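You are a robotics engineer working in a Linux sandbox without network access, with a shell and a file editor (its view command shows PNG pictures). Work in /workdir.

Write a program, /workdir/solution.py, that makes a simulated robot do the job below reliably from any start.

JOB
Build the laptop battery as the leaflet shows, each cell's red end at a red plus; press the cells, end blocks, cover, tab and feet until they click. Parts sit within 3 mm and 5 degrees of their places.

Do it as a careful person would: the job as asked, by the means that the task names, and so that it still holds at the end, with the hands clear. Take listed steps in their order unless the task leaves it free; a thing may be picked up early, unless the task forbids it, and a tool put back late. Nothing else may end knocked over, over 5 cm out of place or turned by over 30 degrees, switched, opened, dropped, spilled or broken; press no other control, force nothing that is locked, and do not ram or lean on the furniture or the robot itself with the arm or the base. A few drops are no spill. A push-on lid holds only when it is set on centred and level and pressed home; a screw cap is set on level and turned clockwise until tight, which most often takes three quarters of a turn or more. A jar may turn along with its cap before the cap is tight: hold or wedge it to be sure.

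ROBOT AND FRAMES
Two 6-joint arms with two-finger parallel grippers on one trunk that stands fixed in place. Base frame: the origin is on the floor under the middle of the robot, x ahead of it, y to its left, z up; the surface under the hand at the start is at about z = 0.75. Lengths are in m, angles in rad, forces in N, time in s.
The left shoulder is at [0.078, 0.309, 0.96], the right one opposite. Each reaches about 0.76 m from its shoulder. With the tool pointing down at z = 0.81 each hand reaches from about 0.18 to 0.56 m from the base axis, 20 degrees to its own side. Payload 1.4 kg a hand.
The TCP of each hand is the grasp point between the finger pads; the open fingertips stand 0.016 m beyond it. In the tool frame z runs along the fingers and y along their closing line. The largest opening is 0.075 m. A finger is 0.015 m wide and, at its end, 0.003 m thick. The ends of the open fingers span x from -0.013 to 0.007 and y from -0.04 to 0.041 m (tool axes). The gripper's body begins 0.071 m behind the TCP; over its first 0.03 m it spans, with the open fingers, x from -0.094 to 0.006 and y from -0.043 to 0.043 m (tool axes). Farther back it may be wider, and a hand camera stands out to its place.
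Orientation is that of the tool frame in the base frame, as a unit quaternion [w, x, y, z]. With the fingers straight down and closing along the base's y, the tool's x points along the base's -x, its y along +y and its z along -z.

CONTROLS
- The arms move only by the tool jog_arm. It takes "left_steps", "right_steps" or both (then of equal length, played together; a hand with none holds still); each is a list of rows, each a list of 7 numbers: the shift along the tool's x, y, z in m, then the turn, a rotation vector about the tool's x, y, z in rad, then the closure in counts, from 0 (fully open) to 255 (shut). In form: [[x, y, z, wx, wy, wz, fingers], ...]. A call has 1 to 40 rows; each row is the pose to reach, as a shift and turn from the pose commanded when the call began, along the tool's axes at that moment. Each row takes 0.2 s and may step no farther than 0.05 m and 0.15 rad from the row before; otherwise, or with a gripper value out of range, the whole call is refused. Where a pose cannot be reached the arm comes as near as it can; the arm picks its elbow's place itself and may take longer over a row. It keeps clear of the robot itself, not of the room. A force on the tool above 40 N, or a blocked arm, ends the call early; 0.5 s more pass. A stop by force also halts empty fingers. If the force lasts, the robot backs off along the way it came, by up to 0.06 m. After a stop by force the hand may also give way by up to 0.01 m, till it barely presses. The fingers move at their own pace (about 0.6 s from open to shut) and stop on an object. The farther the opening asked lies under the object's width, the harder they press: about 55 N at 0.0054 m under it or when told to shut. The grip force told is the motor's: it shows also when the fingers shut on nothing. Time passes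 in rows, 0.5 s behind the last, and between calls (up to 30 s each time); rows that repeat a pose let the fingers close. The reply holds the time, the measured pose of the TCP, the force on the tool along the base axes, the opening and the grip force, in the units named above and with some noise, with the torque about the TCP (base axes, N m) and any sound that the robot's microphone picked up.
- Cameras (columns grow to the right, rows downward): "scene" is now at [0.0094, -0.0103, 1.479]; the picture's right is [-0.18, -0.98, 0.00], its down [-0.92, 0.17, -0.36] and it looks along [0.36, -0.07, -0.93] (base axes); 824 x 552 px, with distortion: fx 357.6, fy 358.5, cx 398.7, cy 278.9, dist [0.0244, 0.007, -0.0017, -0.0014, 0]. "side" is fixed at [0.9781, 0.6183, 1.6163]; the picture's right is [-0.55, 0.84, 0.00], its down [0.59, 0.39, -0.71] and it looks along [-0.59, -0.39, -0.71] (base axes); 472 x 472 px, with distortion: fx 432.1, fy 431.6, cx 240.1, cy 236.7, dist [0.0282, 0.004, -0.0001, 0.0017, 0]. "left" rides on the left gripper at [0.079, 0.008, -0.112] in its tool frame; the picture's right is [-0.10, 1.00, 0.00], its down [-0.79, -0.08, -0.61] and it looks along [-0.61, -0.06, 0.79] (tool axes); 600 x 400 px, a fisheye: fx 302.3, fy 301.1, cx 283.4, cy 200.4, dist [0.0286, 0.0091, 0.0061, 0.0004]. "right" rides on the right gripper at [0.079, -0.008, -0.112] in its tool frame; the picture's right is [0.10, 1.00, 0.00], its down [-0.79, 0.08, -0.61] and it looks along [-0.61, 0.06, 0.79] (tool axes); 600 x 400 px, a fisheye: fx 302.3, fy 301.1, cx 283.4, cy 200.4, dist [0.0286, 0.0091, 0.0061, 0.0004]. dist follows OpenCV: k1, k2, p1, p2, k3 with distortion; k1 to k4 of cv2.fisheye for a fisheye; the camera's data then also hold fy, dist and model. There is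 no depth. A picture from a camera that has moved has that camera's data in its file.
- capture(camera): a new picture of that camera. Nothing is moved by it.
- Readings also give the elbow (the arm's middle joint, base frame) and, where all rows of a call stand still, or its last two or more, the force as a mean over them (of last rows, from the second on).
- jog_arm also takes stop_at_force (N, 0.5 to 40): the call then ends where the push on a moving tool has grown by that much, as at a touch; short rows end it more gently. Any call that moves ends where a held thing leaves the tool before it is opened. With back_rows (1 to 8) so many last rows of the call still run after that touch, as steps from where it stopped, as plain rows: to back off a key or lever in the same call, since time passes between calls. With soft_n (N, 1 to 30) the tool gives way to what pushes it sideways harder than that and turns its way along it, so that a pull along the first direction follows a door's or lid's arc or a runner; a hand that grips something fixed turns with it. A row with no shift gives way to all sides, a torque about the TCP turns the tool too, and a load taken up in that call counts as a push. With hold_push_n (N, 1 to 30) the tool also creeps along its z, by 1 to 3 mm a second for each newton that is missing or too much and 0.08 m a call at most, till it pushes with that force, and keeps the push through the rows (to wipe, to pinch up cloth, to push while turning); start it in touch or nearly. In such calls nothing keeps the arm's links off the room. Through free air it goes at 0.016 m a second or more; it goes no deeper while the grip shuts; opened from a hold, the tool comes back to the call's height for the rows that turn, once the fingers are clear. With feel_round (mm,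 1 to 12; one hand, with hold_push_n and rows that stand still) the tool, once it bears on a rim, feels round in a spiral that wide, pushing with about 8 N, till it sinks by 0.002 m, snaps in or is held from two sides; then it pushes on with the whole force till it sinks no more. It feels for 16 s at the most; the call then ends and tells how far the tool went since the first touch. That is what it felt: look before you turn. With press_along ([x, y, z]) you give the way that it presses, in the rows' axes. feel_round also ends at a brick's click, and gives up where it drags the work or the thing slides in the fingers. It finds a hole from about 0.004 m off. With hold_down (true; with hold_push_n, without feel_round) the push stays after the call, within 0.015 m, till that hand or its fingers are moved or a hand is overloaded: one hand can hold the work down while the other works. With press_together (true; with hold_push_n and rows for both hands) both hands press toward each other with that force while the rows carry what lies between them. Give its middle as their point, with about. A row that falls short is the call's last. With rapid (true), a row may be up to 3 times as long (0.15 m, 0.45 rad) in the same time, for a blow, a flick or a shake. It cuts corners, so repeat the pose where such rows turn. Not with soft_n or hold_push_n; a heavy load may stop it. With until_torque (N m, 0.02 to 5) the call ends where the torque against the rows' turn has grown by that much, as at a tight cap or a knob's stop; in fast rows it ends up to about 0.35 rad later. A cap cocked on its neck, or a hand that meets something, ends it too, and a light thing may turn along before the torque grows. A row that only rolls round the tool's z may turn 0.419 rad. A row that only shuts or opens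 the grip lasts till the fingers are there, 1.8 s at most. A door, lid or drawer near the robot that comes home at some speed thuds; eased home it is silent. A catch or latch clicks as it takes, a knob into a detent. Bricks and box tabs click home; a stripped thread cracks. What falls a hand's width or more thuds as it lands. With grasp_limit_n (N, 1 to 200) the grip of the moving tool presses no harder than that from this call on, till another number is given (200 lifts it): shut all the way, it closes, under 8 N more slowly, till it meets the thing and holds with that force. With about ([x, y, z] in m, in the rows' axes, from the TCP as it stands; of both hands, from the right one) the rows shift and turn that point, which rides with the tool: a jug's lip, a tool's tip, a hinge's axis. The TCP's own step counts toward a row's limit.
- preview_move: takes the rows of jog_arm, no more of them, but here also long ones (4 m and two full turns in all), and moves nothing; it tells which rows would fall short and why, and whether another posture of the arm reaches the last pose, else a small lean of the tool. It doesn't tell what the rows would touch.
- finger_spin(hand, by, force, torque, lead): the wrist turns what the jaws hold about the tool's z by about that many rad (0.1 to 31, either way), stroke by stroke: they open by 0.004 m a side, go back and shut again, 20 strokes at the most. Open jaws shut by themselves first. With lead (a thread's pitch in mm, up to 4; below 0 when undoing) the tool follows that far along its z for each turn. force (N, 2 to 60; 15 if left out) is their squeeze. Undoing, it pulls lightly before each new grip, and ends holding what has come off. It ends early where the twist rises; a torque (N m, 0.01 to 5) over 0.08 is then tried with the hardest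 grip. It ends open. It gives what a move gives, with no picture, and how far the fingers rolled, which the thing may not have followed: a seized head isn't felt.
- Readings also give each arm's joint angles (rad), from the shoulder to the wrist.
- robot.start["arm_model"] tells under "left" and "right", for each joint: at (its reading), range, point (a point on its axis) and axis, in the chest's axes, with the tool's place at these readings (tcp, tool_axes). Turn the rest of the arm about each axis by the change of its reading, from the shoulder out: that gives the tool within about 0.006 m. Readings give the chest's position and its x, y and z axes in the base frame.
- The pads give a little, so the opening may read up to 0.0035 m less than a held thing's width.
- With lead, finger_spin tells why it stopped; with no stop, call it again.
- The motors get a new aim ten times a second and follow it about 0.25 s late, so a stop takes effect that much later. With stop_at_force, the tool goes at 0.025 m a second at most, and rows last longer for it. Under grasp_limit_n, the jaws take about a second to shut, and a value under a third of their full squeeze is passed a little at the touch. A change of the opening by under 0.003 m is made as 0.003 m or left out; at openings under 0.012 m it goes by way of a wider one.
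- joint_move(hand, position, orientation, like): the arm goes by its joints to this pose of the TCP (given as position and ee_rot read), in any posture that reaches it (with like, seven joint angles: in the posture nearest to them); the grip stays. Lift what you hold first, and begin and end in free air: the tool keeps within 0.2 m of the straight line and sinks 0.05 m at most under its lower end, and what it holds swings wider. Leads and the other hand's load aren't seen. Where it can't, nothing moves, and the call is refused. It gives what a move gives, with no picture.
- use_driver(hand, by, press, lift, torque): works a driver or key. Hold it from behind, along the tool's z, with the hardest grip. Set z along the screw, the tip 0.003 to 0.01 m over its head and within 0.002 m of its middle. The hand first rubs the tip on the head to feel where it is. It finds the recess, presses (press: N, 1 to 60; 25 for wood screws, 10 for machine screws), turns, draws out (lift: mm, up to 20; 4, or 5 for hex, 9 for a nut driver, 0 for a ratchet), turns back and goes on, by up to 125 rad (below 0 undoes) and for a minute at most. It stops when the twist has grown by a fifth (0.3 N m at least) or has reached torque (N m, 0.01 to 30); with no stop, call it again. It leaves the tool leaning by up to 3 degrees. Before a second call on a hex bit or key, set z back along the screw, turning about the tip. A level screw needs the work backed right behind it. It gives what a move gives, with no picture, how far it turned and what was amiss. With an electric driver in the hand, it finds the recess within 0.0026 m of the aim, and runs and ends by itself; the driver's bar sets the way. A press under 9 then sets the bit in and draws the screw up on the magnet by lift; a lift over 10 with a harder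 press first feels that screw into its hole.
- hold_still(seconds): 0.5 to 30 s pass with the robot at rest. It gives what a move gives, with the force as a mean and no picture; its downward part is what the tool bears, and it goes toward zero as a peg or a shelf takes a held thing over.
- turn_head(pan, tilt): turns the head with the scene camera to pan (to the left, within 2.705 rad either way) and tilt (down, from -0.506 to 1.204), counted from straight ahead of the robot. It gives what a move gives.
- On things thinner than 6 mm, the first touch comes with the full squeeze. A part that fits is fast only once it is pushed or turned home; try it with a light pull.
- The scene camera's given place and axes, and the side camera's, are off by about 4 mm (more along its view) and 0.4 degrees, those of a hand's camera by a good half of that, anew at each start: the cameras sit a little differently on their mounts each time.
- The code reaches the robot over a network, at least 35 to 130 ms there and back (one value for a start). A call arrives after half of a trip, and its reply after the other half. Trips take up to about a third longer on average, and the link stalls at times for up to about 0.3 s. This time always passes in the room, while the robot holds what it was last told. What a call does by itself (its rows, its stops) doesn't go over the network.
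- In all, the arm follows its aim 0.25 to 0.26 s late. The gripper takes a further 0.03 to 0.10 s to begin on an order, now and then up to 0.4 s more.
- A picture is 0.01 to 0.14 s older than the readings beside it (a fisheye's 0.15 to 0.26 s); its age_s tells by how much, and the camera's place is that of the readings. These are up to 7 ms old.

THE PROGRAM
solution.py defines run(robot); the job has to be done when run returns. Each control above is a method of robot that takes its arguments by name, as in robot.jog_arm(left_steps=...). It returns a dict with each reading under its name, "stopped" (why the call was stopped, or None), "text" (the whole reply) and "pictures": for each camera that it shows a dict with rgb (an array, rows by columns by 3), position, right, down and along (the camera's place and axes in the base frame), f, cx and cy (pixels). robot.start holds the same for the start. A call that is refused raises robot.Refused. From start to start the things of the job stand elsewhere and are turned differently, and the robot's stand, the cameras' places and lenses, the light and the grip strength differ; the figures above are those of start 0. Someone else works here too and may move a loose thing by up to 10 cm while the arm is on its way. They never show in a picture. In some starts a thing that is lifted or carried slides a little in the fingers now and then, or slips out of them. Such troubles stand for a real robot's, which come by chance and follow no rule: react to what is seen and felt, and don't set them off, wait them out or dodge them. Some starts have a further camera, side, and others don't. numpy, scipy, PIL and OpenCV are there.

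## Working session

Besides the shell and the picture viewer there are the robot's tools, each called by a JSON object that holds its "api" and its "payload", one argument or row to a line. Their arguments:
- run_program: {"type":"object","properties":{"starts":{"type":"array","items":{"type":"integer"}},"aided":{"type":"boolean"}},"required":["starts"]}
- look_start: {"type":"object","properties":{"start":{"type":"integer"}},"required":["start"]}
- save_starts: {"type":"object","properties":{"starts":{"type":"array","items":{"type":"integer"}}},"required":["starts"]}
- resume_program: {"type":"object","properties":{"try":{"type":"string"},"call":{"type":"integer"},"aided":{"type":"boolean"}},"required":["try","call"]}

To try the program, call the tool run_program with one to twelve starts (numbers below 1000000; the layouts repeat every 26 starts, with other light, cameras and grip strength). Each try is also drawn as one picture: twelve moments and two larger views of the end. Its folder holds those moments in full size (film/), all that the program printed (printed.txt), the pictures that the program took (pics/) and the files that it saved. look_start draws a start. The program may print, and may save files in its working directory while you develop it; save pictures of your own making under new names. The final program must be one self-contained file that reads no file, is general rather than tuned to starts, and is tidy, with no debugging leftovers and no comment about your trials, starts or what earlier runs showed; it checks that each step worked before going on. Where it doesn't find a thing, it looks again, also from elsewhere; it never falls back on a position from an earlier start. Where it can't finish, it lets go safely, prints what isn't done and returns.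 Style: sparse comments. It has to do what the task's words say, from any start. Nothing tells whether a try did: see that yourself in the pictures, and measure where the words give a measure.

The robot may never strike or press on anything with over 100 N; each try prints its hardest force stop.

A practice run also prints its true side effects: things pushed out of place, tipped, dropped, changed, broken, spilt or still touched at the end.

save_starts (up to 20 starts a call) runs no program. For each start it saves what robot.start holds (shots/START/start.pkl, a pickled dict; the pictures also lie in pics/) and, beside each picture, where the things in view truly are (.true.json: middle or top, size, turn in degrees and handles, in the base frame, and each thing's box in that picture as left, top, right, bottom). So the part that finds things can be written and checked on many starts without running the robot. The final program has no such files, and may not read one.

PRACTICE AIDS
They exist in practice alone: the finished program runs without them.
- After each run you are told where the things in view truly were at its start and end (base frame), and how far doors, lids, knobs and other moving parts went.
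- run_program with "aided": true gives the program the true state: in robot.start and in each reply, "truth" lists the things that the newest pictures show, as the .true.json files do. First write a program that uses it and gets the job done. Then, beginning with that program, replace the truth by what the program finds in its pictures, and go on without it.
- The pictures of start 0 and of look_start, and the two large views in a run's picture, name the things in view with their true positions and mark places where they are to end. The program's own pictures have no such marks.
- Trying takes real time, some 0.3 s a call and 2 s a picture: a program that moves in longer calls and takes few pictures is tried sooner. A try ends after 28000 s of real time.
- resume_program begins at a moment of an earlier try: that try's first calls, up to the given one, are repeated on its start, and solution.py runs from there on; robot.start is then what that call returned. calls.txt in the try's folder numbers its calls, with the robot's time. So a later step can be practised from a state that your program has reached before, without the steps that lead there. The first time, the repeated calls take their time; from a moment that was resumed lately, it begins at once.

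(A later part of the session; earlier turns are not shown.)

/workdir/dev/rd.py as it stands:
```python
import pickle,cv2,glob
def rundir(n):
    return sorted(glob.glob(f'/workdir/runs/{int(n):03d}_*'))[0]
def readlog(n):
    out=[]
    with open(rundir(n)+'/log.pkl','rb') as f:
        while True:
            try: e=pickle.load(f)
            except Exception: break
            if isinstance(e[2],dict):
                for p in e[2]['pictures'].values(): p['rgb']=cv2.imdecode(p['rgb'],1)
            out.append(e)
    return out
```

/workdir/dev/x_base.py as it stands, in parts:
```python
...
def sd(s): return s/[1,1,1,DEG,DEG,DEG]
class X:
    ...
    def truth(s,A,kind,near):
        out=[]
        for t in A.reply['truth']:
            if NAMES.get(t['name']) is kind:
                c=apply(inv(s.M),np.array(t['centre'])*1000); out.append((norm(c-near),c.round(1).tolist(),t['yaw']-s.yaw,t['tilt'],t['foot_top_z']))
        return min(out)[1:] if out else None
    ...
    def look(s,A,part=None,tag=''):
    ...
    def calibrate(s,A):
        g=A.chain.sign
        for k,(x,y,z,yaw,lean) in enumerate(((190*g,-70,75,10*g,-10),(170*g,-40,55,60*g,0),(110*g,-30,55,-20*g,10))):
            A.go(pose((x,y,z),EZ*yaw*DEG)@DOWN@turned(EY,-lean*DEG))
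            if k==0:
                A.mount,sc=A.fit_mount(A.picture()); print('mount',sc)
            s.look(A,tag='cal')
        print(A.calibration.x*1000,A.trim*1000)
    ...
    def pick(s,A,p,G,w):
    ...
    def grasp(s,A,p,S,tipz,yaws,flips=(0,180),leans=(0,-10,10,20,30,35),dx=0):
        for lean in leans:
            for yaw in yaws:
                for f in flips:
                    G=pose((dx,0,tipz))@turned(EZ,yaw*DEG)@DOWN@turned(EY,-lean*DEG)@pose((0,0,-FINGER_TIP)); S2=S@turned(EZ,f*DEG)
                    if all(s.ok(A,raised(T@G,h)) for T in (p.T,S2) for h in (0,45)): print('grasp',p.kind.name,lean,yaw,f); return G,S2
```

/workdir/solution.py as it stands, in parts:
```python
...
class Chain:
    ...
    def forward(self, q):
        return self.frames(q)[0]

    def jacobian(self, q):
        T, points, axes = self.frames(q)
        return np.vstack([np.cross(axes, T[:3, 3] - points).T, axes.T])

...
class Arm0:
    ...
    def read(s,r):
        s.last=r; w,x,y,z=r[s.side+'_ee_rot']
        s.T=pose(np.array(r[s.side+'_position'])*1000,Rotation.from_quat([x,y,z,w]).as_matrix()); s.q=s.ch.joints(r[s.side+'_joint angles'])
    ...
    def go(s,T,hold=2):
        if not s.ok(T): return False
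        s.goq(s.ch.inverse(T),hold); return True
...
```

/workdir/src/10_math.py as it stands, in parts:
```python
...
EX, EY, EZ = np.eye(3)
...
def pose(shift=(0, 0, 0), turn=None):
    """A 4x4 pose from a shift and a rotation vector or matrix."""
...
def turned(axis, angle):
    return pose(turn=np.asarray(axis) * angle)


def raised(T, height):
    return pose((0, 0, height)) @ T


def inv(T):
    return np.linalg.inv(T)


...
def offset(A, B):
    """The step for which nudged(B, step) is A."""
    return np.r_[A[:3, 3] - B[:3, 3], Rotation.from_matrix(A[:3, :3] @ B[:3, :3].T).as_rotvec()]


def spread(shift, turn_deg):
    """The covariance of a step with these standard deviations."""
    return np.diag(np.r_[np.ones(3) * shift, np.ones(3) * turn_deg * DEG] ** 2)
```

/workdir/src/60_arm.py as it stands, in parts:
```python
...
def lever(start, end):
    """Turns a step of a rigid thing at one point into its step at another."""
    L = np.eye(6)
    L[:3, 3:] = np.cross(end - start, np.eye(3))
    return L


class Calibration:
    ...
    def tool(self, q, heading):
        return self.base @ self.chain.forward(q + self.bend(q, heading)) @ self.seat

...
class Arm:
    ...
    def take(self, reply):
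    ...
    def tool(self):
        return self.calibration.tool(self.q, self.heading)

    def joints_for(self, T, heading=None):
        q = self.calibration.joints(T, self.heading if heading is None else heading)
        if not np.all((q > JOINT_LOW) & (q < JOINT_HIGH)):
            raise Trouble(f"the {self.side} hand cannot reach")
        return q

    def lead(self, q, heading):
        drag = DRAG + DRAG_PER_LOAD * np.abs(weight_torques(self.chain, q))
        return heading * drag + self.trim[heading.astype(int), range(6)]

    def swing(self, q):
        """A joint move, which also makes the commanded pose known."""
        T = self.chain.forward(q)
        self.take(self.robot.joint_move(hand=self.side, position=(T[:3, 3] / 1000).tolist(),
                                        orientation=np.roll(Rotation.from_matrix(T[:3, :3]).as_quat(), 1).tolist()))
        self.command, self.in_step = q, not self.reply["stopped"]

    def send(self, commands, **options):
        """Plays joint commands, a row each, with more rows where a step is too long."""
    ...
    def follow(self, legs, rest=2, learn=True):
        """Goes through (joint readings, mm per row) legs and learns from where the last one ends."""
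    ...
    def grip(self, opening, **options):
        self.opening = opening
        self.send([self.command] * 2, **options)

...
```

View /workdir/tmp/a.png

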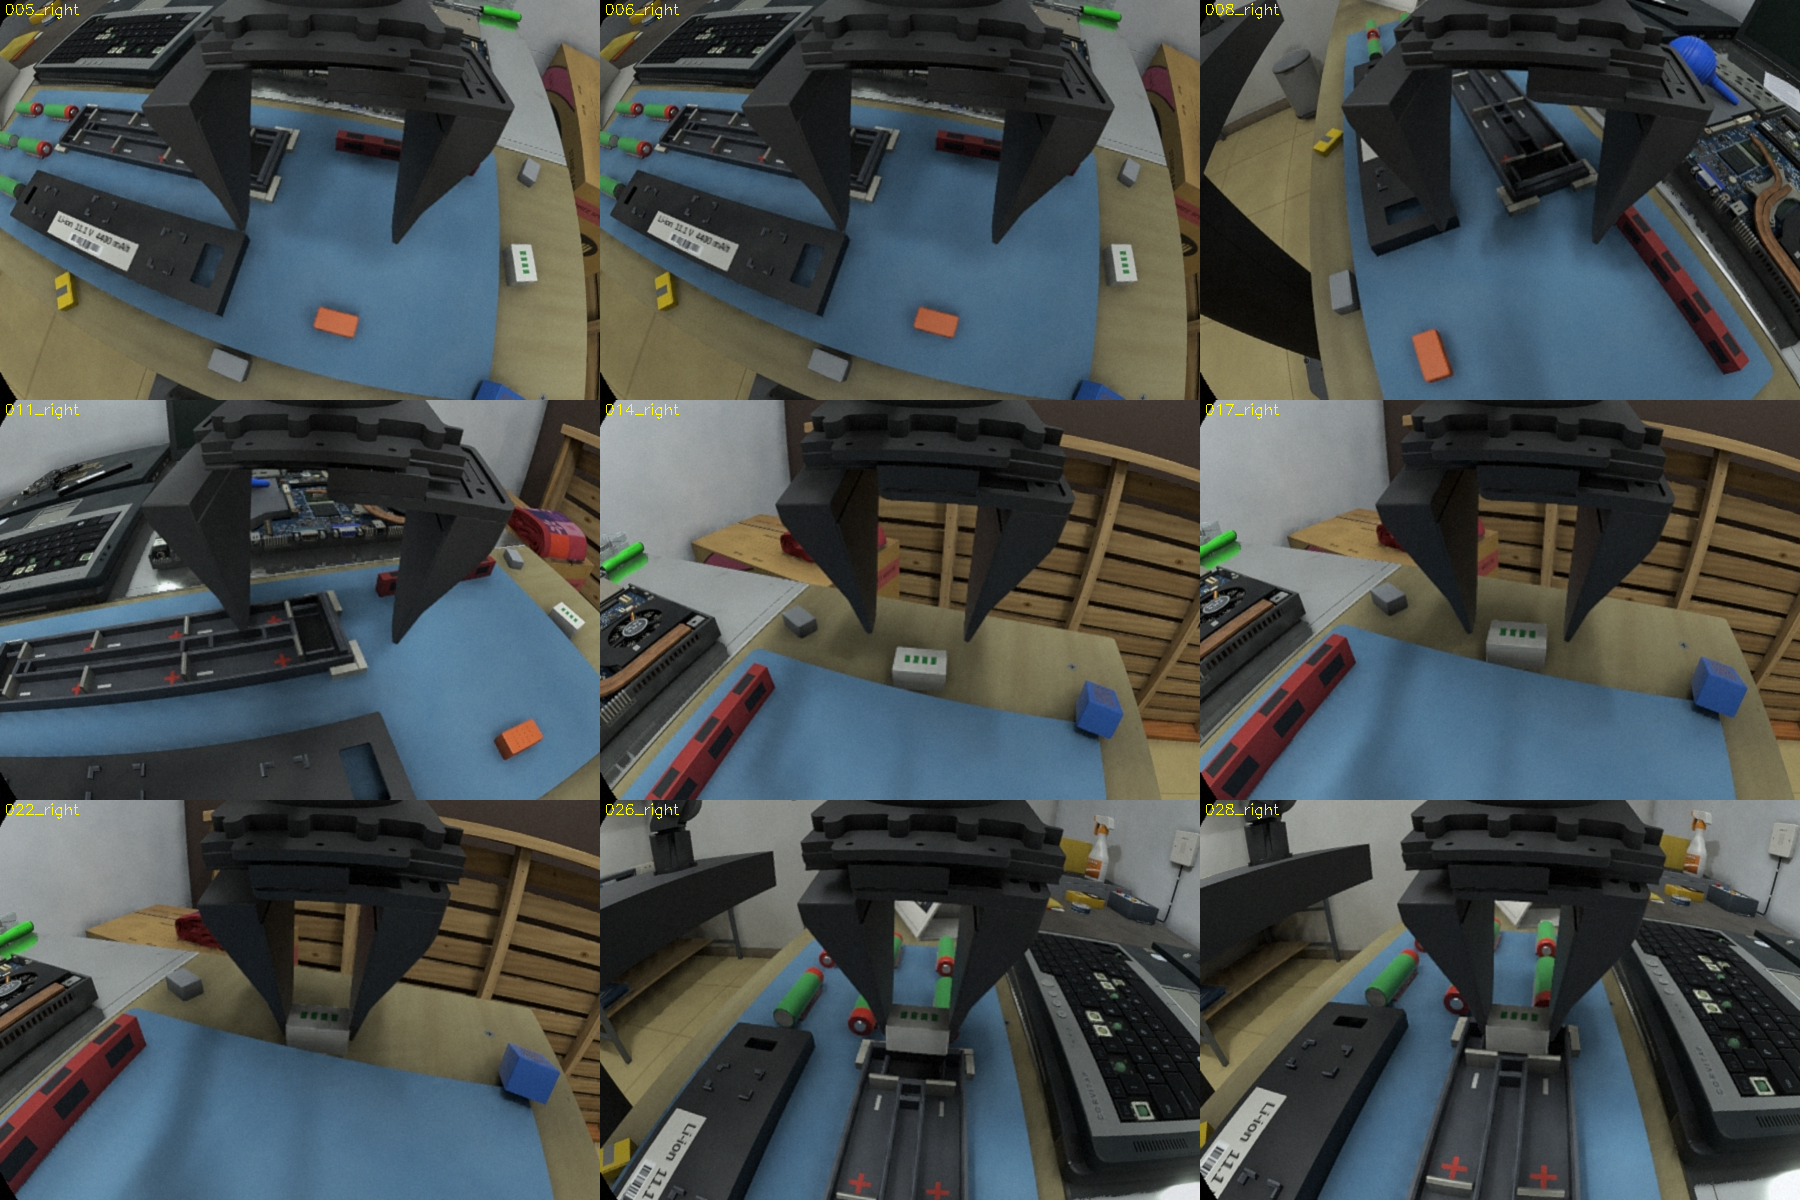

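View /workdir/runs/006_start28/pics/004_scene.png

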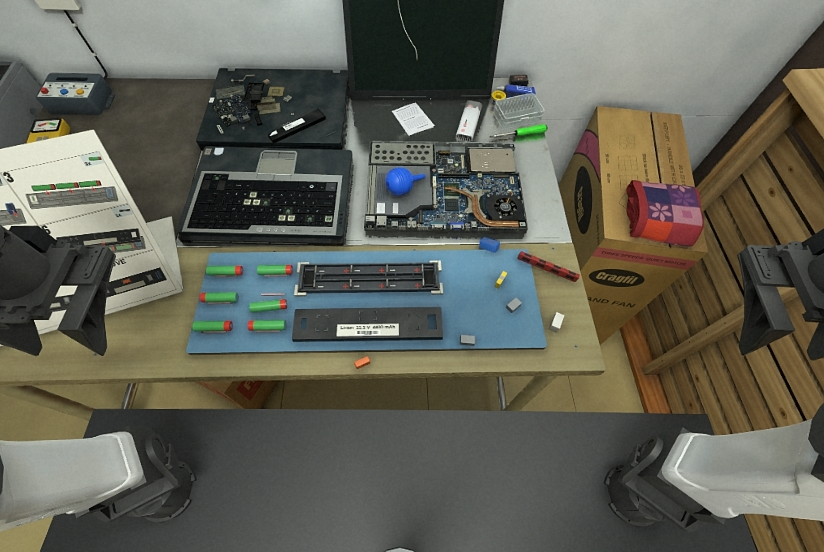

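```bash
cd /workdir && cat > tmp/exp3.py <<'EOF'
def run(robot):
    x=X(robot); R=x.R; L=x.L
    by=lambda k:[p for p in x.parts if p.kind is k]
    def where(A,p,S): return sd(offset(A.tool@p.held,x.shell.T@S))
    def sync(A):
        A.command=A.q.copy(); A.send([A.joints_for(raised(A.tool,25))]*2); A.swing(A.q.copy())
    def trials(A,p,S,rim,offs):
        A.go(raised(x.shell.T@S,rim+20)@inv(p.held)); x.look(A,p,'above')
        A.go(raised(x.shell.T@S,rim+5)@inv(p.held),4); x.look(A,p,'hover')
        for k in range(6):
            q=A.joints_for(raised(x.shell.T@S,rim+3)@inv(p.held)); h=np.sign(q-A.q)*(np.abs(q-A.q)>.001)
            try: t=A.reply['time_s']; A.swing(q+A.lead(q,h)); A.heading=np.where(h!=0,h,A.heading); a=where(A,p,S); A.send([A.command]); print('jm',a,where(A,p,S),round(A.reply['time_s']-t,1))
            except robot.Refused as e: print('refused',e); break
        for d,mode in offs:
            D=pose((*d,0))@S
            A.go(raised(x.shell.T@D,rim+12)@inv(p.held),10,rest=0)
            A.follow([(A.joints_for(raised(x.shell.T@D,-1)@inv(p.held)),2)],learn=False)
            a=where(A,p,S); out=f'{p.kind.name} {d} {mode} touch {a} F {A.force}'
            try:
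                if a[2]>2:
                    if mode=='push':
                        q0=A.q.copy(); J=A.chain.jacobian(q0); tip=lever(np.zeros(3),A.chain.forward(q0)[:3,2]*FINGER_TIP)@J
                        c=q0-tip[2]/1000*7/STIFFNESS+A.lead(q0,np.array([0,1.,0,0,0,0])); A.send(list(np.linspace(A.command,c,4)[1:])+[c]); out+=f' -> {where(A,p,S)} {A.force}'
                    else:
                        t=A.reply['time_s']
                        A.take(robot.jog_arm(**{A.side+'_steps':[[0,0,0,0,0,0,255]]*3},hold_push_n=mode,feel_round=4,press_along=(-A.read_pose[2,:3]).tolist()))
                        out+=f' -> {where(A,p,S)} {A.force} {A.reply["time_s"]-t:.1f}s {A.reply["stopped"]} '+str([l for l in A.reply['text'].splitlines() if 'fe' in l or 'heard' in l]); A.in_step=False
            except Trouble as e: out+=str(e)
            print(_LOG.n,out,A.heard,flush=True)
            if A.heard: break
            if not A.in_step: sync(A); A.go(raised(x.shell.T@S,rim+5)@inv(p.held),6); x.look(A,p,'hover')
        A.heard.clear(); A.command=A.q.copy(); A.grip(A.width+10); p.T=A.tool@p.held; p.held=None; sync(A); p.cov=spread(2,3); x.look(A,p,'end'); print(x.truth(A,p.kind,p.T[:3,3]))
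    x.calibrate(R)
    offs=[((0,0),'push')]*3+[((a,0),'push') for a in (1,-1,1.5,-1.5,2.5)]+[((0,a),'push') for a in (1,-1,1.5,-1.5,2.5)]+[((2,0),8),((0,2),8),((-2,2),8),((2,0),4),((0,-2),4),((0,0),8)]
    p=by(GAUGE)[0]; G,S=x.grasp(R,p,pose((-115.45,0,14)),1.5,(90,-90))
    x.pick(R,p,G,30); trials(R,p,S,7.5,offs)
    p=by(BOARD)[0]; G,S=x.grasp(R,p,pose((-30,0,12)),2,(0,))
    x.pick(R,p,G,9); trials(R,p,S,8,offs)
    R.go(raised(R.tool,50)); R.follow([(R.park,40)])
    x.calibrate(L)
    p=[p for p in by(CELL) if p.T[0,0]>0][0]
    G,S=x.grasp(L,p,pose((*BAYS[0],14.4)),-3.5,(0,),(0,))
    x.pick(L,p,G,18); trials(L,p,S,7.6,offs[:8]+[((2,0),8),((-2,0),8),((2,0),4),((0,0),8)])
EOF
cat src/[1-6]*.py dev/x_base.py tmp/exp3.py dev/logwrap.py > solution.py; python3 - <<'EOF'
import numpy as np
exec(open('/workdir/src/10_math.py').read())
print((turned(EZ,np.pi/2)@turned(EY,np.pi)).round(2))
EOF
```

```text
[[-0. -1.  0.  0.]
 [-1.  0.  0.  0.]
 [-0.  0. -1.  0.]
 [ 0.  0.  0.  1.]]
```

```bash
cd /workdir && sed -i 's/pose((-30,0,12)),2,(0,))/pose((-30,0,12)),2,(90,-90))/; s/-3.5,(0,),(0,))/-3.5,(-90,),(0,))/' tmp/exp3.py && cat src/[1-6]*.py dev/x_base.py tmp/exp3.py dev/logwrap.py > solution.py
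```

```text
(no output)
```

{"api": "run_program", "payload": {
  "starts": [5],
  "aided": true
}}

```text
start 5: the program ran to its end; ended at 662 s after 293 calls; force stops 0; side effects: none; picture: runs/016_start5/film.png
truly, at the start (base frame, m): red protection board middle [0.478, -0.289, 0.769], turned -88.0 degrees; yellow thermal cutout middle [0.284, -0.038, 0.754], turned 44.0 degrees; green round cell middle [0.349, 0.224, 0.769], turned -90.0 degrees; green round cell middle [0.349, 0.128, 0.769], turned 90.0 degrees; green round cell middle [0.407, 0.224, 0.769], turned 90.0 degrees; green round cell middle [0.407, 0.128, 0.769], turned -90.0 degrees; green round cell middle [0.465, 0.224, 0.769], turned -90.0 degrees; green round cell middle [0.465, 0.128, 0.769], turned -90.0 degrees; blue contact block middle [0.301, -0.382, 0.765], turned 163.0 degrees; white charge gauge middle [0.405, -0.394, 0.757], turned -80.0 degrees; black battery cover middle [0.349, -0.054, 0.768], turned -90.0 degrees; orange release tab middle [0.336, -0.262, 0.765], turned -91.0 degrees; grey battery foot middle [0.502, -0.413, 0.755], turned 66.0 degrees; grey battery foot middle [0.289, -0.201, 0.755], turned 178.0 degrees; battery mat board middle [0.407, -0.054, 0.758], turned -90.0 degrees; grey battery shell middle [0.447, -0.054, 0.768], turned -90.0 degrees
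truly, at the end (base frame, m): red protection board middle [0.448, -0.024, 0.772], turned -90.0 degrees; yellow thermal cutout middle [0.284, -0.038, 0.754], turned 44.0 degrees; green round cell middle [0.464, 0.014, 0.778], turned -91.0 degrees; green round cell middle [0.35, 0.128, 0.769], turned 90.0 degrees; green round cell middle [0.408, 0.224, 0.769], turned 90.0 degrees; green round cell middle [0.408, 0.128, 0.769], turned -90.0 degrees; green round cell middle [0.466, 0.224, 0.769], turned -90.0 degrees; green round cell middle [0.466, 0.128, 0.769], turned -90.0 degrees; blue contact block middle [0.3, -0.385, 0.764], turned 164.0 degrees; white charge gauge middle [0.447, 0.061, 0.776], turned 90.0 degrees; black battery cover middle [0.349, -0.054, 0.768], turned -90.0 degrees; orange release tab middle [0.337, -0.262, 0.765], turned -91.0 degrees; grey battery foot middle [0.502, -0.413, 0.755], turned 66.0 degrees; grey battery foot middle [0.289, -0.201, 0.755], turned 178.0 degrees; grey battery shell middle [0.447, -0.054, 0.768], turned -90.0 degrees; battery mat board middle [0.407, -0.055, 0.758], turned -90.0 degrees
truly, parts that move: top key slides from 0 (shut) to 2 (open) mm: -0 at the start, -0 to -0 on the way, -0 at the end; fan wheel turns from 0 (shut) to 360 (open) degrees: -0 at the start, -0 to -0 on the way, -0 at the end; front right heat sink screw turns from 0 (shut) to 2320 (open) degrees: 0 at the start, 0 to 0 on the way, 0 at the end; f one key slides from 0 (shut) to 2 (open) mm: -0 at the start, -0 to -0 on the way, -0 at the end; louder button slides from 0 (shut) to 1 (open) mm: -0 at the start, -0 to -0 on the way, -0 at the end; f two key slides from 0 (shut) to 2 (open) mm: -0 at the start, -0 to -0 on the way, -0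 at the end; f six key slides from 0 (shut) to 2 (open) mm: -0 at the start, -0 to -0 on the way, -0 at the end; f five key slides from 0 (shut) to 2 (open) mm: -0 at the start, -0 to -0 on the way, -0 at the end
 touch [ 1.76  1.25  6.75  0.92 -0.53 -0.14] F [-4.5  2.9  4. ] -> [-0.32 -1.55  3.15  0.42  0.04 -0.18] [ 1.7 -1.8  7.6] []
243 cell (0, 0) push touch [ 0.75  1.25  8.3   0.6  -0.24 -0.07] F [-1.9  1.3  5. ] -> [ 1.17  0.88  7.49  0.62 -0.23 -0.13] [ 1.7 -0.8  9.1] []
246 cell (0, 0) push touch [ 0.61  1.18  7.82  0.66 -0.32  0.24] F [ 4.3 -4.   6.9] -> [ 0.48  0.35  7.32  0.49 -0.27  0.21] [ 2.5 -2.2  8.9] []
249 cell (1, 0) push touch [ 0.22  0.35  4.32  0.33 -0.    0.1 ] F [1.  0.2 4.5] -> [-0.39 -0.17  3.09  0.11 -0.    0.16] [-5.7  4.4  7. ] []
252 cell (-1, 0) push touch [ 0.27 -0.79  4.15  0.67  0.03 -0.63] F [-3.9  3.   3.6] -> [ 0.3  -1.69  3.23  0.52  0.04 -0.67] [ 1.3 -0.9  6.8] []
255 cell (1.5, 0) push touch [ 1.35  2.21  8.28  0.93 -0.09  0.15] F [-0.1 -0.3  5. ] -> [1.11 1.21 7.63 0.74 0.03 0.05] [-0.4  1.8  7.5] []
258 cell (-1.5, 0) push touch [ 0.84  0.92  8.26  0.68 -0.46 -0.4 ] F [ 5.8 -4.   8.2] -> [ 1.2  -0.    7.49  0.56 -0.36 -0.5 ] [-1.1  0.5  7.1] []
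261 cell (2.5, 0) push touch [ 2.23  1.29  8.4   0.64 -0.08  0.04] F [ 1.9 -0.7  6.3] -> [ 1.86  0.83  7.76  0.55 -0.01  0.06] [ 0.  -1.   7.8] []
264 cell (2, 0) 8 touch [ 2.23 -1.03  4.05  0.54  0.24  0.02] F [ 1.2 -1.1  4. ] -> [ 2.31 -0.96  3.05  2.54 -1.08 -0.31] [-5.1  2.8 10.5] 17.6s None [] []
268 look hover 0.52/227 0.54/370 0.14/135 corr [-0.61 -0.23 -0.14 -0.01  0.05  0.02] part [-67.24  17.37  30.32   0.37  -1.08  -0.51]
271 cell (-2, 0) 8 touch [ 1.22  1.01  3.79  0.78 -0.67  0.03] F [ 3.7 -3.   5.4] -> [ 0.77  0.77  2.62  1.35 -1.43  0.53] [-5.9  2.   9.8] 17.2s None [] []
275 look hover 0.5/250 0.53/351 0.15/132 corr [-0.59 -0.16 -0.2  -0.01  0.05  0.03] part [-69.01  18.09  27.78   0.29  -0.02  -0.07]
278 cell (2, 0) 4 touch [3.46 0.32 4.45 0.9  0.   0.1 ] F [1.1 3.4 4. ] -> [ 0.77  1.67  3.11  0.84 -0.95 -0.28] [ 3.3 -3.9  8.2] 16.8s None [] []
282 look hover 0.53/261 0.55/358 0.16/128 corr [-0.34  0.36 -0.03  0.02 -0.03  0.14] part [-67.68  17.05  26.3    0.33  -1.24  -0.22]
285 cell (0, 0) 8 touch [ 2.26 -0.08  3.12  0.57 -0.15 -0.19] F [ 1.9 -1.4  6. ] -> [ 1.6   0.23  2.02  1.28 -1.01 -0.45] [-8.5  5.   9.1] 17.5s None [] []
289 look hover 0.51/264 0.51/354 0.17/128 corr [ 0.02  0.05 -0.11  0.06  0.04 -0.08] part [-68.01  16.    26.09   0.    -0.97  -0.24]
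293 look end 0.47/249 0.44/364 0.24/203 corr [-1.01 -0.54  0.09 -0.13  0.12  0.13] part [-66.74  18.28  29.56   0.26  -1.03  -0.44]
([-68.0, 17.0, 18.0], -1.0, 10, [0.765, 0.792])
calls 293 real s 1009 cpu s 7
```

```bash
cd /workdir && grep -v '^ *\[' runs/016_start5/printed.txt | head -105 | cut -c1-190; python3 - <<'EOF'
import sys; sys.path+=['dev']
from rd import *
L=readlog(16)
for i,(n,kw,r) in enumerate(L):
    if 'feel_round' in kw: print(i,r['text'][:1500]); break
for i,(n,kw,r) in enumerate(L):
    if 'feel_round' in kw: print(i,r['text'].splitlines()[0][:300], [l for l in r['text'].splitlines() if 'touch' in l][:1])
EOF
```

```text
mount 0.3333287565614501
5 look cal 0.54/459 0.67/382 corr [ 0.62  2.47  3.23  1.07  0.43 -0.46] part None
7 look cal 0.63/310 0.64/243 corr [ 0.99 -0.7  -0.63 -0.12 -0.15  0.3 ] part None
9 look cal 0.7/132 0.77/1063 corr [-0.17 -0.69 -0.46 -0.02 -0.18 -0.01] part None
grasp gauge 20 -90 180
12 look over 0.54/297 0.0/0 0.7/106 corr [-3.44  0.52 -0.56  0.02  0.61  0.07] part [340.12 -41.    -3.04  -0.04   0.15  10.17]
14 look near 0.52/269 0.0/0 0.66/115 corr [ 0.02  0.05  0.64  0.08  0.04 -0.04] part [340.05 -40.93  -3.07  -0.1    0.06  10.17]
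grasp err [ 0.54 -0.28 -0.82  0.01  0.22  0.2 ]
18 look closed 0.47/219 0.0/0 0.2/63 corr [ 0.45 -0.49 -0.33 -0.01  0.13 -0.09] part [340.05 -40.93  -3.07  -0.1    0.06  10.17]
width 29.3 held [ 0.67  2.   -2.29 -0.02 -0.1   0.06]
21 look above 0.44/240 0.6/424 0.34/97 corr [ 0.41  1.22 -0.39  0.27 -0.    0.22] part [-113.86    0.92   41.46   -0.2     0.6  -179.91]
23 look hover 0.46/222 0.65/526 0.44/96 corr [ 0.28 -0.08 -0.03  0.02 -0.07 -0.03] part [-115.36   -0.49   24.35    0.2     0.51 -179.55]
jm [ 0.42 -0.99  8.06 -0.12 -0.21  0.28] [ 0.1  -0.7   8.5  -0.07 -0.1   0.28] 1.8
jm [-1.16  0.43 11.49  0.07  0.05  0.03] [-0.97  0.32 11.69  0.02  0.02 -0.1 ] 1.5
jm [-0.32 -1.39  9.56 -0.23 -0.14 -0.18] [-0.62 -1.19  9.37 -0.17 -0.08 -0.17] 1.6
jm [-0.17 -0.07 10.27 -0.02 -0.02 -0.11] [-0.13 -0.02 10.2  -0.03 -0.04 -0.11] 1.5
jm [-0.13 -0.98  9.65 -0.01 -0.12  0.34] [ 0.71 -1.61  8.75 -0.14 -0.25  0.32] 1.6
jm [ 1.31 -0.29  8.49 -0.06 -0.21  0.33] [-2.52  4.73 14.32  0.81  0.54  0.24] 1.5
37 gauge (0, 0) push touch [-0.22 -0.84 -0.99 -0.02  0.01  0.06] F [1.8 0.6 4.3] []
39 gauge (0, 0) push touch [-0.45 -0.81 -0.78  0.04  0.07  0.07] F [0.8 0.2 3.4] []
41 gauge (0, 0) push touch [-0.8  -0.84 -0.72 -0.1  -0.05  0.1 ] F [ 1.1 -0.7  4.5] []
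43 gauge (1, 0) push touch [ 0.87 -0.51 -1.13 -0.14  0.35  0.04] F [-4.8 -2.2  2.9] []
46 gauge (-1, 0) push touch [-0.79  0.75  6.33  0.14  0.2  -0.13] F [-2.1 -3.3  6.9] -> [ 2.05 -1.02 -2.   -0.58 -0.59 -0.12] [-8.6 -7.3  6.9] []
48 gauge (1.5, 0) push touch [ 0.87 -1.33 -0.89 -0.02 -0.01  0.13] F [2.5 0.8 3.8] []
50 gauge (-1.5, 0) push touch [-0.8  -1.05 -0.83 -0.28 -0.17 -0.01] F [3.6 1.4 4.5] []
52 gauge (2.5, 0) push touch [ 1.15 -0.38 -0.86  0.05  0.13  0.03] F [2.5 2.7 3.8] []
54 gauge (0, 1) push touch [1.42 0.55 1.46 0.09 0.02 0.26] F [-1.1 -2.3  3.8] []
57 gauge (0, -1) push touch [ 0.63 -2.29  2.56  0.06 -0.01 -0.02] F [ 0.9 -0.3  3.9] -> [ 1.95 -2.48  1.35 -0.11 -0.17 -0.01] [-3.7 -2.3  8.3] []
59 gauge (0, 1.5) push touch [ 0.1   0.71  1.92 -0.11 -0.1   0.1 ] F [1.1 2.2 5.7] []
62 gauge (0, -1.5) push touch [-0.53 -1.86  6.54 -0.25 -0.12  0.01] F [8.1 4.1 9.4] -> [ 1.84 -2.74  0.57 -0.57 -0.55  0.02] [-3.1 -2.9  8.6] []
65 gauge (0, 2.5) push touch [0.89 2.66 2.11 0.03 0.02 0.  ] F [3.2 3.3 6.8] -> [ 0.84  1.72  0.73 -0.04 -0.07  0.08] [-0.9 -0.2 10.7] []
68 gauge (2, 0) 8 touch [ 3.49  0.33  5.8   0.2  -0.07 -0.26] F [1.3 0.7 5.7] -> [ 3.29  0.51  4.5   3.35  4.96 -0.08] [-1.4 -1.4 10.8] 17.4s None [] []
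72 look hover 0.44/203 0.63/518 0.42/95 corr [-0.16 -0.29 -0.06 -0.    0.02  0.01] part [-116.25   -0.22   26.92    0.34    0.33  179.82]
75 gauge (0, 2) 8 touch [-1.4   2.57  2.08  0.4   0.3   0.33] F [1.2 2.6 4.8] -> [-4.76  0.81  0.4   1.95  2.4   0.45] [ 5.   2.1 11.9] 17.1s None [] []
79 look hover 0.43/198 0.63/545 0.44/95 corr [0.1  0.03 0.26 0.05 0.05 0.03] part [-113.43    1.59   26.86   -0.13    1.31  179.81]
81 gauge (-2, 2) 8 touch [-1.85  1.14  1.37 -0.06  0.09 -0.08] F [-0.8  0.   4.1] []
84 gauge (2, 0) 4 touch [ 3.77 -1.47  5.08 -0.53 -0.15 -0.25] F [-1.5 -0.9  5.3] -> [ 1.29 -3.94  6.79  5.43  4.63  0.14] [5.  2.5 6.9] 16.8s None [] []
88 look hover 0.46/207 0.65/541 0.42/94 corr [-0.65  0.07 -0.06  0.06  0.05  0.16] part [-115.77    1.09   26.48   -0.24    1.17 -179.87]
91 gauge (0, -2) 4 touch [-0.11 -3.36  4.94 -0.33 -0.17 -0.24] F [1.6 2.2 7.2] -> [-2.58 -0.6   1.25 -0.4   2.87 -1.19] [6.  4.7 8.3] 16.8s None [] []
95 look hover 0.44/200 0.62/551 0.44/94 corr [ 0.28 -0.   -0.14  0.05 -0.    0.01] part [-113.24    2.09   27.18    0.29    0.86  179.45]
98 gauge (0, 0) 8 touch [-0.75 -0.41  5.    0.2  -0.3   0.37] F [0.5 1.5 5.6] -> [-5.05 -0.43  0.85  0.02  1.14  0.46] [-0.1  0.1  1.8] 6.3s stopped in row 3 (right hand): it sank and bears 
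102 look hover 0.45/195 0.58/580 0.42/87 corr [-0.46 -0.96 -1.2  -0.14 -0.06  0.1 ] part [-112.56   -3.41   19.61    0.97    1.42 -179.65]
106 look end 0.48/232 0.63/382 0.41/130 corr [ 0.81  0.87  0.24  0.09 -0.05 -0.05] part [-111.68   -1.35   18.12    2.6     6.39 -179.46]
([-114.0, -1.0, 19.0], 190.0, 32, [0.765, 0.793])
grasp board 0 90 0
109 look over 0.58/252 0.83/29 0.69/239 corr [-0.24 -0.47  0.31 -0.07 -0.02  0.09] part [234.67  30.92   8.79   0.    -0.15   1.77]
111 look near 0.6/193 0.0/0 0.71/207 corr [-0.09  0.02  0.66 -0.    0.01 -0.03] part [234.66  31.1    8.57  -0.05  -0.27   1.72]
grasp err [ 1.28  1.41  0.86  0.31 -0.03 -0.21]
115 look closed 0.6/211 0.0/0 0.55/132 corr [-0.27  0.16  0.16  0.04  0.03 -0.  ] part [234.64  31.66   8.52   0.01  -0.23   1.62]
width 8.200000000000001 held [-1.41  0.17  0.06 -0.17 -0.18 -0.11]
118 look above 0.6/191 0.53/464 0.55/130 corr [-0.14 -0.23 -0.13  0.02 -0.01  0.05] part [-30.78  -1.06  40.71   0.09   0.6    0.25]
120 look hover 0.59/202 0.52/485 0.44/135 corr [-0.25 -0.5   0.52 -0.03  0.01 -0.01] part [-30.    -1.12  24.84  -0.13  -0.04  -0.07]
jm [ 1.58 -1.51  8.22 -0.48 -0.36 -0.3 ] [ 1.14 -1.29  8.22 -0.43 -0.25 -0.3 ] 1.7
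jm [ 0.6   0.48  9.16  0.06 -0.19 -0.08] [ 0.69  0.58  9.26  0.07 -0.19 -0.09] 1.5
jm [ 2.21 -1.66  9.55 -0.5  -0.41 -0.15] [ 2.2  -1.85  9.54 -0.53 -0.43 -0.14] 1.6
jm [-1.04  0.85 11.98  0.31  0.15 -0.  ] [-1.03  0.94 11.89  0.32  0.16 -0.  ] 1.5
jm [ 0.65 -1.08 10.04 -0.26 -0.19  0.07] [ 1.59 -1.34  9.93 -0.41 -0.32  0.  ] 1.6
jm [ 1.28 -0.02 10.96 -0.15 -0.09 -0.19] [ 0.91  0.08 10.97 -0.03 -0.16 -0.11] 1.7
134 board (0, 0) push touch [-0.81 -1.4   0.76 -0.11  0.14  0.19] F [3.  1.7 5.3] []
136 board (0, 0) push touch [-0.51 -1.41  0.37 -0.13 -0.03  0.32] F [-3.6 -2.3  4.7] []
138 board (0, 0) push touch [-0.51 -1.34  0.58 -0.24  0.05  0.08] F [0.4 1.1 4.1] []
141 board (1, 0) push touch [ 3.78  0.05  5.16  0.33 -0.72 -0.17] F [2.1 2.8 5.8] -> [ 2.99 -0.84  2.43  0.24 -0.55 -0.11] [-2.1 -2.   9.6] []
144 board (-1, 0) push touch [ 0.65  1.06  7.46  0.27 -0.07 -0.41] F [4.8 2.4 7.8] -> [ 1.33  0.85  6.79  0.09 -0.06 -0.51] [-0.3  0.2 10.2] []
147 board (1.5, 0) push touch [ 1.22 -1.31  4.75  0.32 -0.52  0.42] F [2.5 1.1 5.3] -> [ 1.68 -1.19  1.83  0.21 -0.6   0.36] [-5.5 -3.4  8. ] []
149 board (-1.5, 0) push touch [-1.63 -1.03  0.12  0.12 -0.21  0.03] F [4.8 2.1 4.6] []
152 board (2.5, 0) push touch [ 0.52 -1.19  5.67 -0.01  0.01  0.34] F [-1.1  1.3  4.6] -> [-0.49 -2.3   1.74 -0.16 -0.02  0.5 ] [-1.7 -1.5  7.9] []
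155 board (0, 1) push touch [ 1.02 -0.4   2.64 -0.09 -0.15  0.07] F [-2.6 -0.8  5. ] -> [-0.71 -2.1   1.73 -0.32  0.01  0.27] [ 1.1  0.8 10.3] []
158 board (0, -1) push touch [ 1.8  -0.92  2.96 -0.08 -0.31 -0.26] F [3.7 1.7 6.2] -> [ 1.47 -1.76  1.74 -0.29 -0.19 -0.37] [ 0.4 -0.3 10.9] []
161 board (0, 1.5) push touch [-0.61 -0.46  2.43 -0.08 -0.21  0.2 ] F [2.9 3.  5.8] -> [-1.7  -1.68  1.72 -0.22 -0.17  0.23] [-1.6 -1.6 10.5] []
164 board (0, -1.5) push touch [ 2.86 -1.97  7.94 -0.12 -0.49  0.11] F [2.  0.8 7.1] -> [ 2.16 -3.02  6.44 -0.39 -0.4   0.22] [-1.6 -1.7  9.1] []
166 board (0, 2.5) push touch [-0.74  0.42 -0.96 -0.21 -0.29  0.08] F [-0.8 -0.6  2.7] []
169 board (2, 0) 8 touch [ 4.71 -4.84  8.87 -0.87 -0.68 -0.04] F [5.  5.3 9.5] -> [ 2.1  -6.31  8.59  0.88 -0.22  0.23] [ 1.2  1.5 10.8] 16.8s None [] []
173 look hover 0.58/192 0.48/531 0.44/133 corr [0.05 0.52 0.05 0.14 0.01 0.11] part [-31.14   0.74  25.93   0.04  -0.18   0.21]
176 board (0, 2) 8 touch [ 1.12  0.5   5.76 -0.19 -0.14  0.03] F [1.6 0.7 6.1] -> [-1.62 -0.49  1.11 -0.3  -0.47 -0.28] [ 1.5  1.9 11.6] 17.6s None [] []
180 look hover 0.52/166 0.52/499 0.51/129 corr [ 0.07  0.21 -0.98  0.01 -0.02  0.04] part [-26.82  -0.94  20.35  -0.53  -3.01  -0.34]
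182 board (-2, 2) 8 touch [-1.79  0.68 -1.32 -0.16 -0.34  0.15] F [-0.2  0.6  2.8] []
185 board (2, 0) 4 touch [ 2.5  -1.58  6.83 -0.2  -0.07  0.25] F [-0.1  1.   6.5] -> [ 3.13  0.01  1.75  0.39 -0.35  0.02] [-0.3 -0.7  0.8] 6.3s stopped in row 3 (right hand): it sank and be
189 look hover 0.56/182 0.5/516 0.49/145 corr [-0.02 -0.49  0.56 -0.04 -0.04 -0.03] part [-28.96   1.59  25.34   0.1   -3.01  -0.69]
192 board (0, -2) 4 touch [ 0.86 -4.02  7.89 -0.26 -0.33  0.16] F [-1.8 -1.7  6.9] -> [-1.94 -5.36  8.07  0.53 -0.18  0.01] [6.1 4.7 9.3] 16.8s None [] []
196 look hover 0.55/154 0.51/540 0.48/139 corr [-0.06 -0.3   0.38  0.04 -0.02  0.06] part [-31.68   0.81  25.3    0.25   0.03   0.6 ]
198 board (0, 0) 8 touch [-0.61 -1.28 -0.59 -0.02 -0.07 -0.13] F [-0.7  0.6  4. ] []
202 look end 0.53/169 0.54/545 0.47/194 corr [ 0.31 -0.09 -0.45  0.01  0.   -0.11] part [-30.05  -0.88  11.84  -0.23   1.     0.06]
([-30.0, 0.0, 12.0], 0.0, 0, [0.763, 0.781])
mount 0.3022374936939147
207 look cal 0.49/427 0.57/399 corr [2.27 2.77 2.34 1.31 3.11 8.3 ] part None
209 look cal 0.49/355 0.7/165 corr [-3.46 -3.2  -0.46 -0.73  0.04 -0.01] part None
211 look cal 0.56/232 0.8/700 corr [-0.49 -1.49 -0.03  0.01 -0.32  0.02] part None
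grasp cell 10 -90 0
214 look over 0.54/484 0.0/0 0.47/197 corr [-0.07  0.8  -0.73  0.05 -0.27 -0.05] part [-278.58  -98.61    8.65   -0.01    0.59   -0.1 ]
216 look near 0.52/495 0.0/0 0.37/215 corr [-0.73  0.34  0.26  0.02 -0.06  0.23] part [-278.76  -98.37    8.59   -0.03    0.71   -0.37]
grasp err [-1.16 -0.81 -0.03 -0.27  0.13  0.35]
220 look closed 0.52/522 0.0/0 0.33/137 corr [-0.03  0.16  0.1   0.07  0.   -0.14] part [-278.49  -97.8     8.67   -0.04    0.81   -0.35]
width 17.2 held [-1.1   0.32 -1.05 -0.01 -0.01 -0.07]
223 look above 0.56/246 0.57/324 0.28/130 corr [-1.09  0.62  0.9   0.06  0.02  0.12] part [-70.85  14.3   39.46  -0.6    0.5    0.34]
225 look hover 0.52/254 0.56/352 0.33/127 corr [-0.55  0.21  0.68  0.06  0.05 -0.01] part [-70.94  15.92  26.68  -0.45   0.58   0.06]
jm [-2.23 -0.41 14.13  0.04  0.33  0.14] [-2.11 -0.47 14.38  0.22  0.18  0.13] 1.8
jm [ 0.26 -1.1  13.88  0.21 -0.01 -0.11] [ 1.76 -1.05 13.25  0.24 -0.04 -0.23] 1.6
jm [ 2.54 -0.66 13.19  0.3  -0.09 -0.27] [ 2.54 -0.66 13.19  0.3  -0.09 -0.27] 1.6
jm [ 0.19 -2.32 10.83 -0.11  0.21 -0.17] [-1.43 -3.08  9.68 -0.31  0.38 -0.08] 1.5
jm [ 0.52 -0.73 11.86  0.12  0.05 -0.1 ] [ 0.52 -0.72 11.95  0.13  0.05 -0.1 ] 1.6
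jm [ 0.52 -0.72 11.95  0.13  0.05 -0.1 ] [ 0.54 -0.7  11.95  0.11  0.05 -0.09] 1.5
240 cell (0, 0) push touch [ 1.76  1.25  6.75  0.92 -0.53 -0.14] F [-4.5  2.9  4. ] -> [-0.32 -1.55  3.15  0.42  0.04 -0.18] [ 1.7 -1.8  7.6] []
243 cell (0, 0) push touch [ 0.75  1.25  8.3   0.6  -0.24 -0.07] F [-1.9  1.3  5. ] -> [ 1.17  0.88  7.49  0.62 -0.23 -0.13] [ 1.7 -0.8  9.1] []
246 cell (0, 0) push touch [ 0.61  1.18  7.82  0.66 -0.32  0.24] F [ 4.3 -4.   6.9] -> [ 0.48  0.35  7.32  0.49 -0.27  0.21] [ 2.5 -2.2  8.9] []
249 cell (1, 0) push touch [ 0.22  0.35  4.32  0.33 -0.    0.1 ] F [1.  0.2 4.5] -> [-0.39 -0.17  3.09  0.11 -0.    0.16] [-5.7  4.4  7. ] []
68 time_s: 138.8
left_position: [0.2007, 0.431, 0.9609]
left_ee_rot: [-0.007, -0.002, 1.0, -0.001]
left_ft_force: [4.7, 1.5, 2.6]
left_mean force: [4.02, 1.86, 2.08]
left_torque: [0.02, 0.05, 0.01]
left_grip_width: 0.0749
left_gripper_force: 0.0
left_joint angles: [-0.613, -0.159, 0.0, 2.051, 1.264, 1.576, -0.609]
left_elbow: [0.042, 0.2871, 1.221]
right_position: [0.4456, 0.0577, 0.7944]
right_ee_rot: [-0.177, 0.69, -0.688, -0.139]
right_ft_force: [-1.4, -1.4, 10.8]
right_mean force: [-0.1, -0.06, 9.99]
right_torque: [0.03, 0.07, 0.04]
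right_grip_width: 0.0293
right_gripper_force: 24.3
right_joint angles: [0.712, 0.944, 0.0, 1.199, 0.653, 1.271, -0.81]
right_elbow: [0.237, -0.1471, 1.1151]
right joints allow a turn about the tool's z of: [2.967, -1.222]
the right tool went since the first touch: [-0.0001, 0.0002, -0.0005]
chest position: [-0.0001, -0.0, 0.96]
chest axes: [[1.0, 0.0, 0.0002], [0.0, 1.0, 0.0], [-0.0002, 0.0, 1.0]]
head pan, tilt: [-0.213, 1.063]
68 time_s: 138.8 ['the right tool went since the first touch: [-0.0001, 0.0002, -0.0005]']
75 time_s: 166.5 ['the right tool went since the first touch: [0.0005, 0.0006, -0.0011]']
84 time_s: 197.2 ['the right tool went since the first touch: [-0.0001, -0.0001, 0.0015]']
91 time_s: 224.6 ['the right tool went since the first touch: [0.0027, 0.0022, -0.0041]']
98 time_s: 239.4 ['the right tool went since the first touch: [0.0014, 0.0021, -0.0053]']
169 time_s: 372.0 ['the right tool went since the first touch: [0.0002, 0.0003, 0.0]']
176 time_s: 398.4 ['the right tool went since the first touch: [0.0003, 0.0004, -0.003]']
185 time_s: 417.3 ['the right tool went since the first touch: [0.0016, -0.0013, -0.006]']
192 time_s: 442.2 ['the right tool went since the first touch: [0.0002, 0.0004, 0.0]']
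264 time_s: 578.0 ['the left tool went since the first touch: [0.0003, 0.0001, 0.0002]']
271 time_s: 604.2 ['the left tool went since the first touch: [-0.0001, 0.0, 0.0]']
278 time_s: 629.4 ['the left tool went since the first touch: [-0.0001, -0.0002, 0.0001]']
285 time_s: 655.1 ['the left tool went since the first touch: [0.0, 0.0, 0.0]']
```

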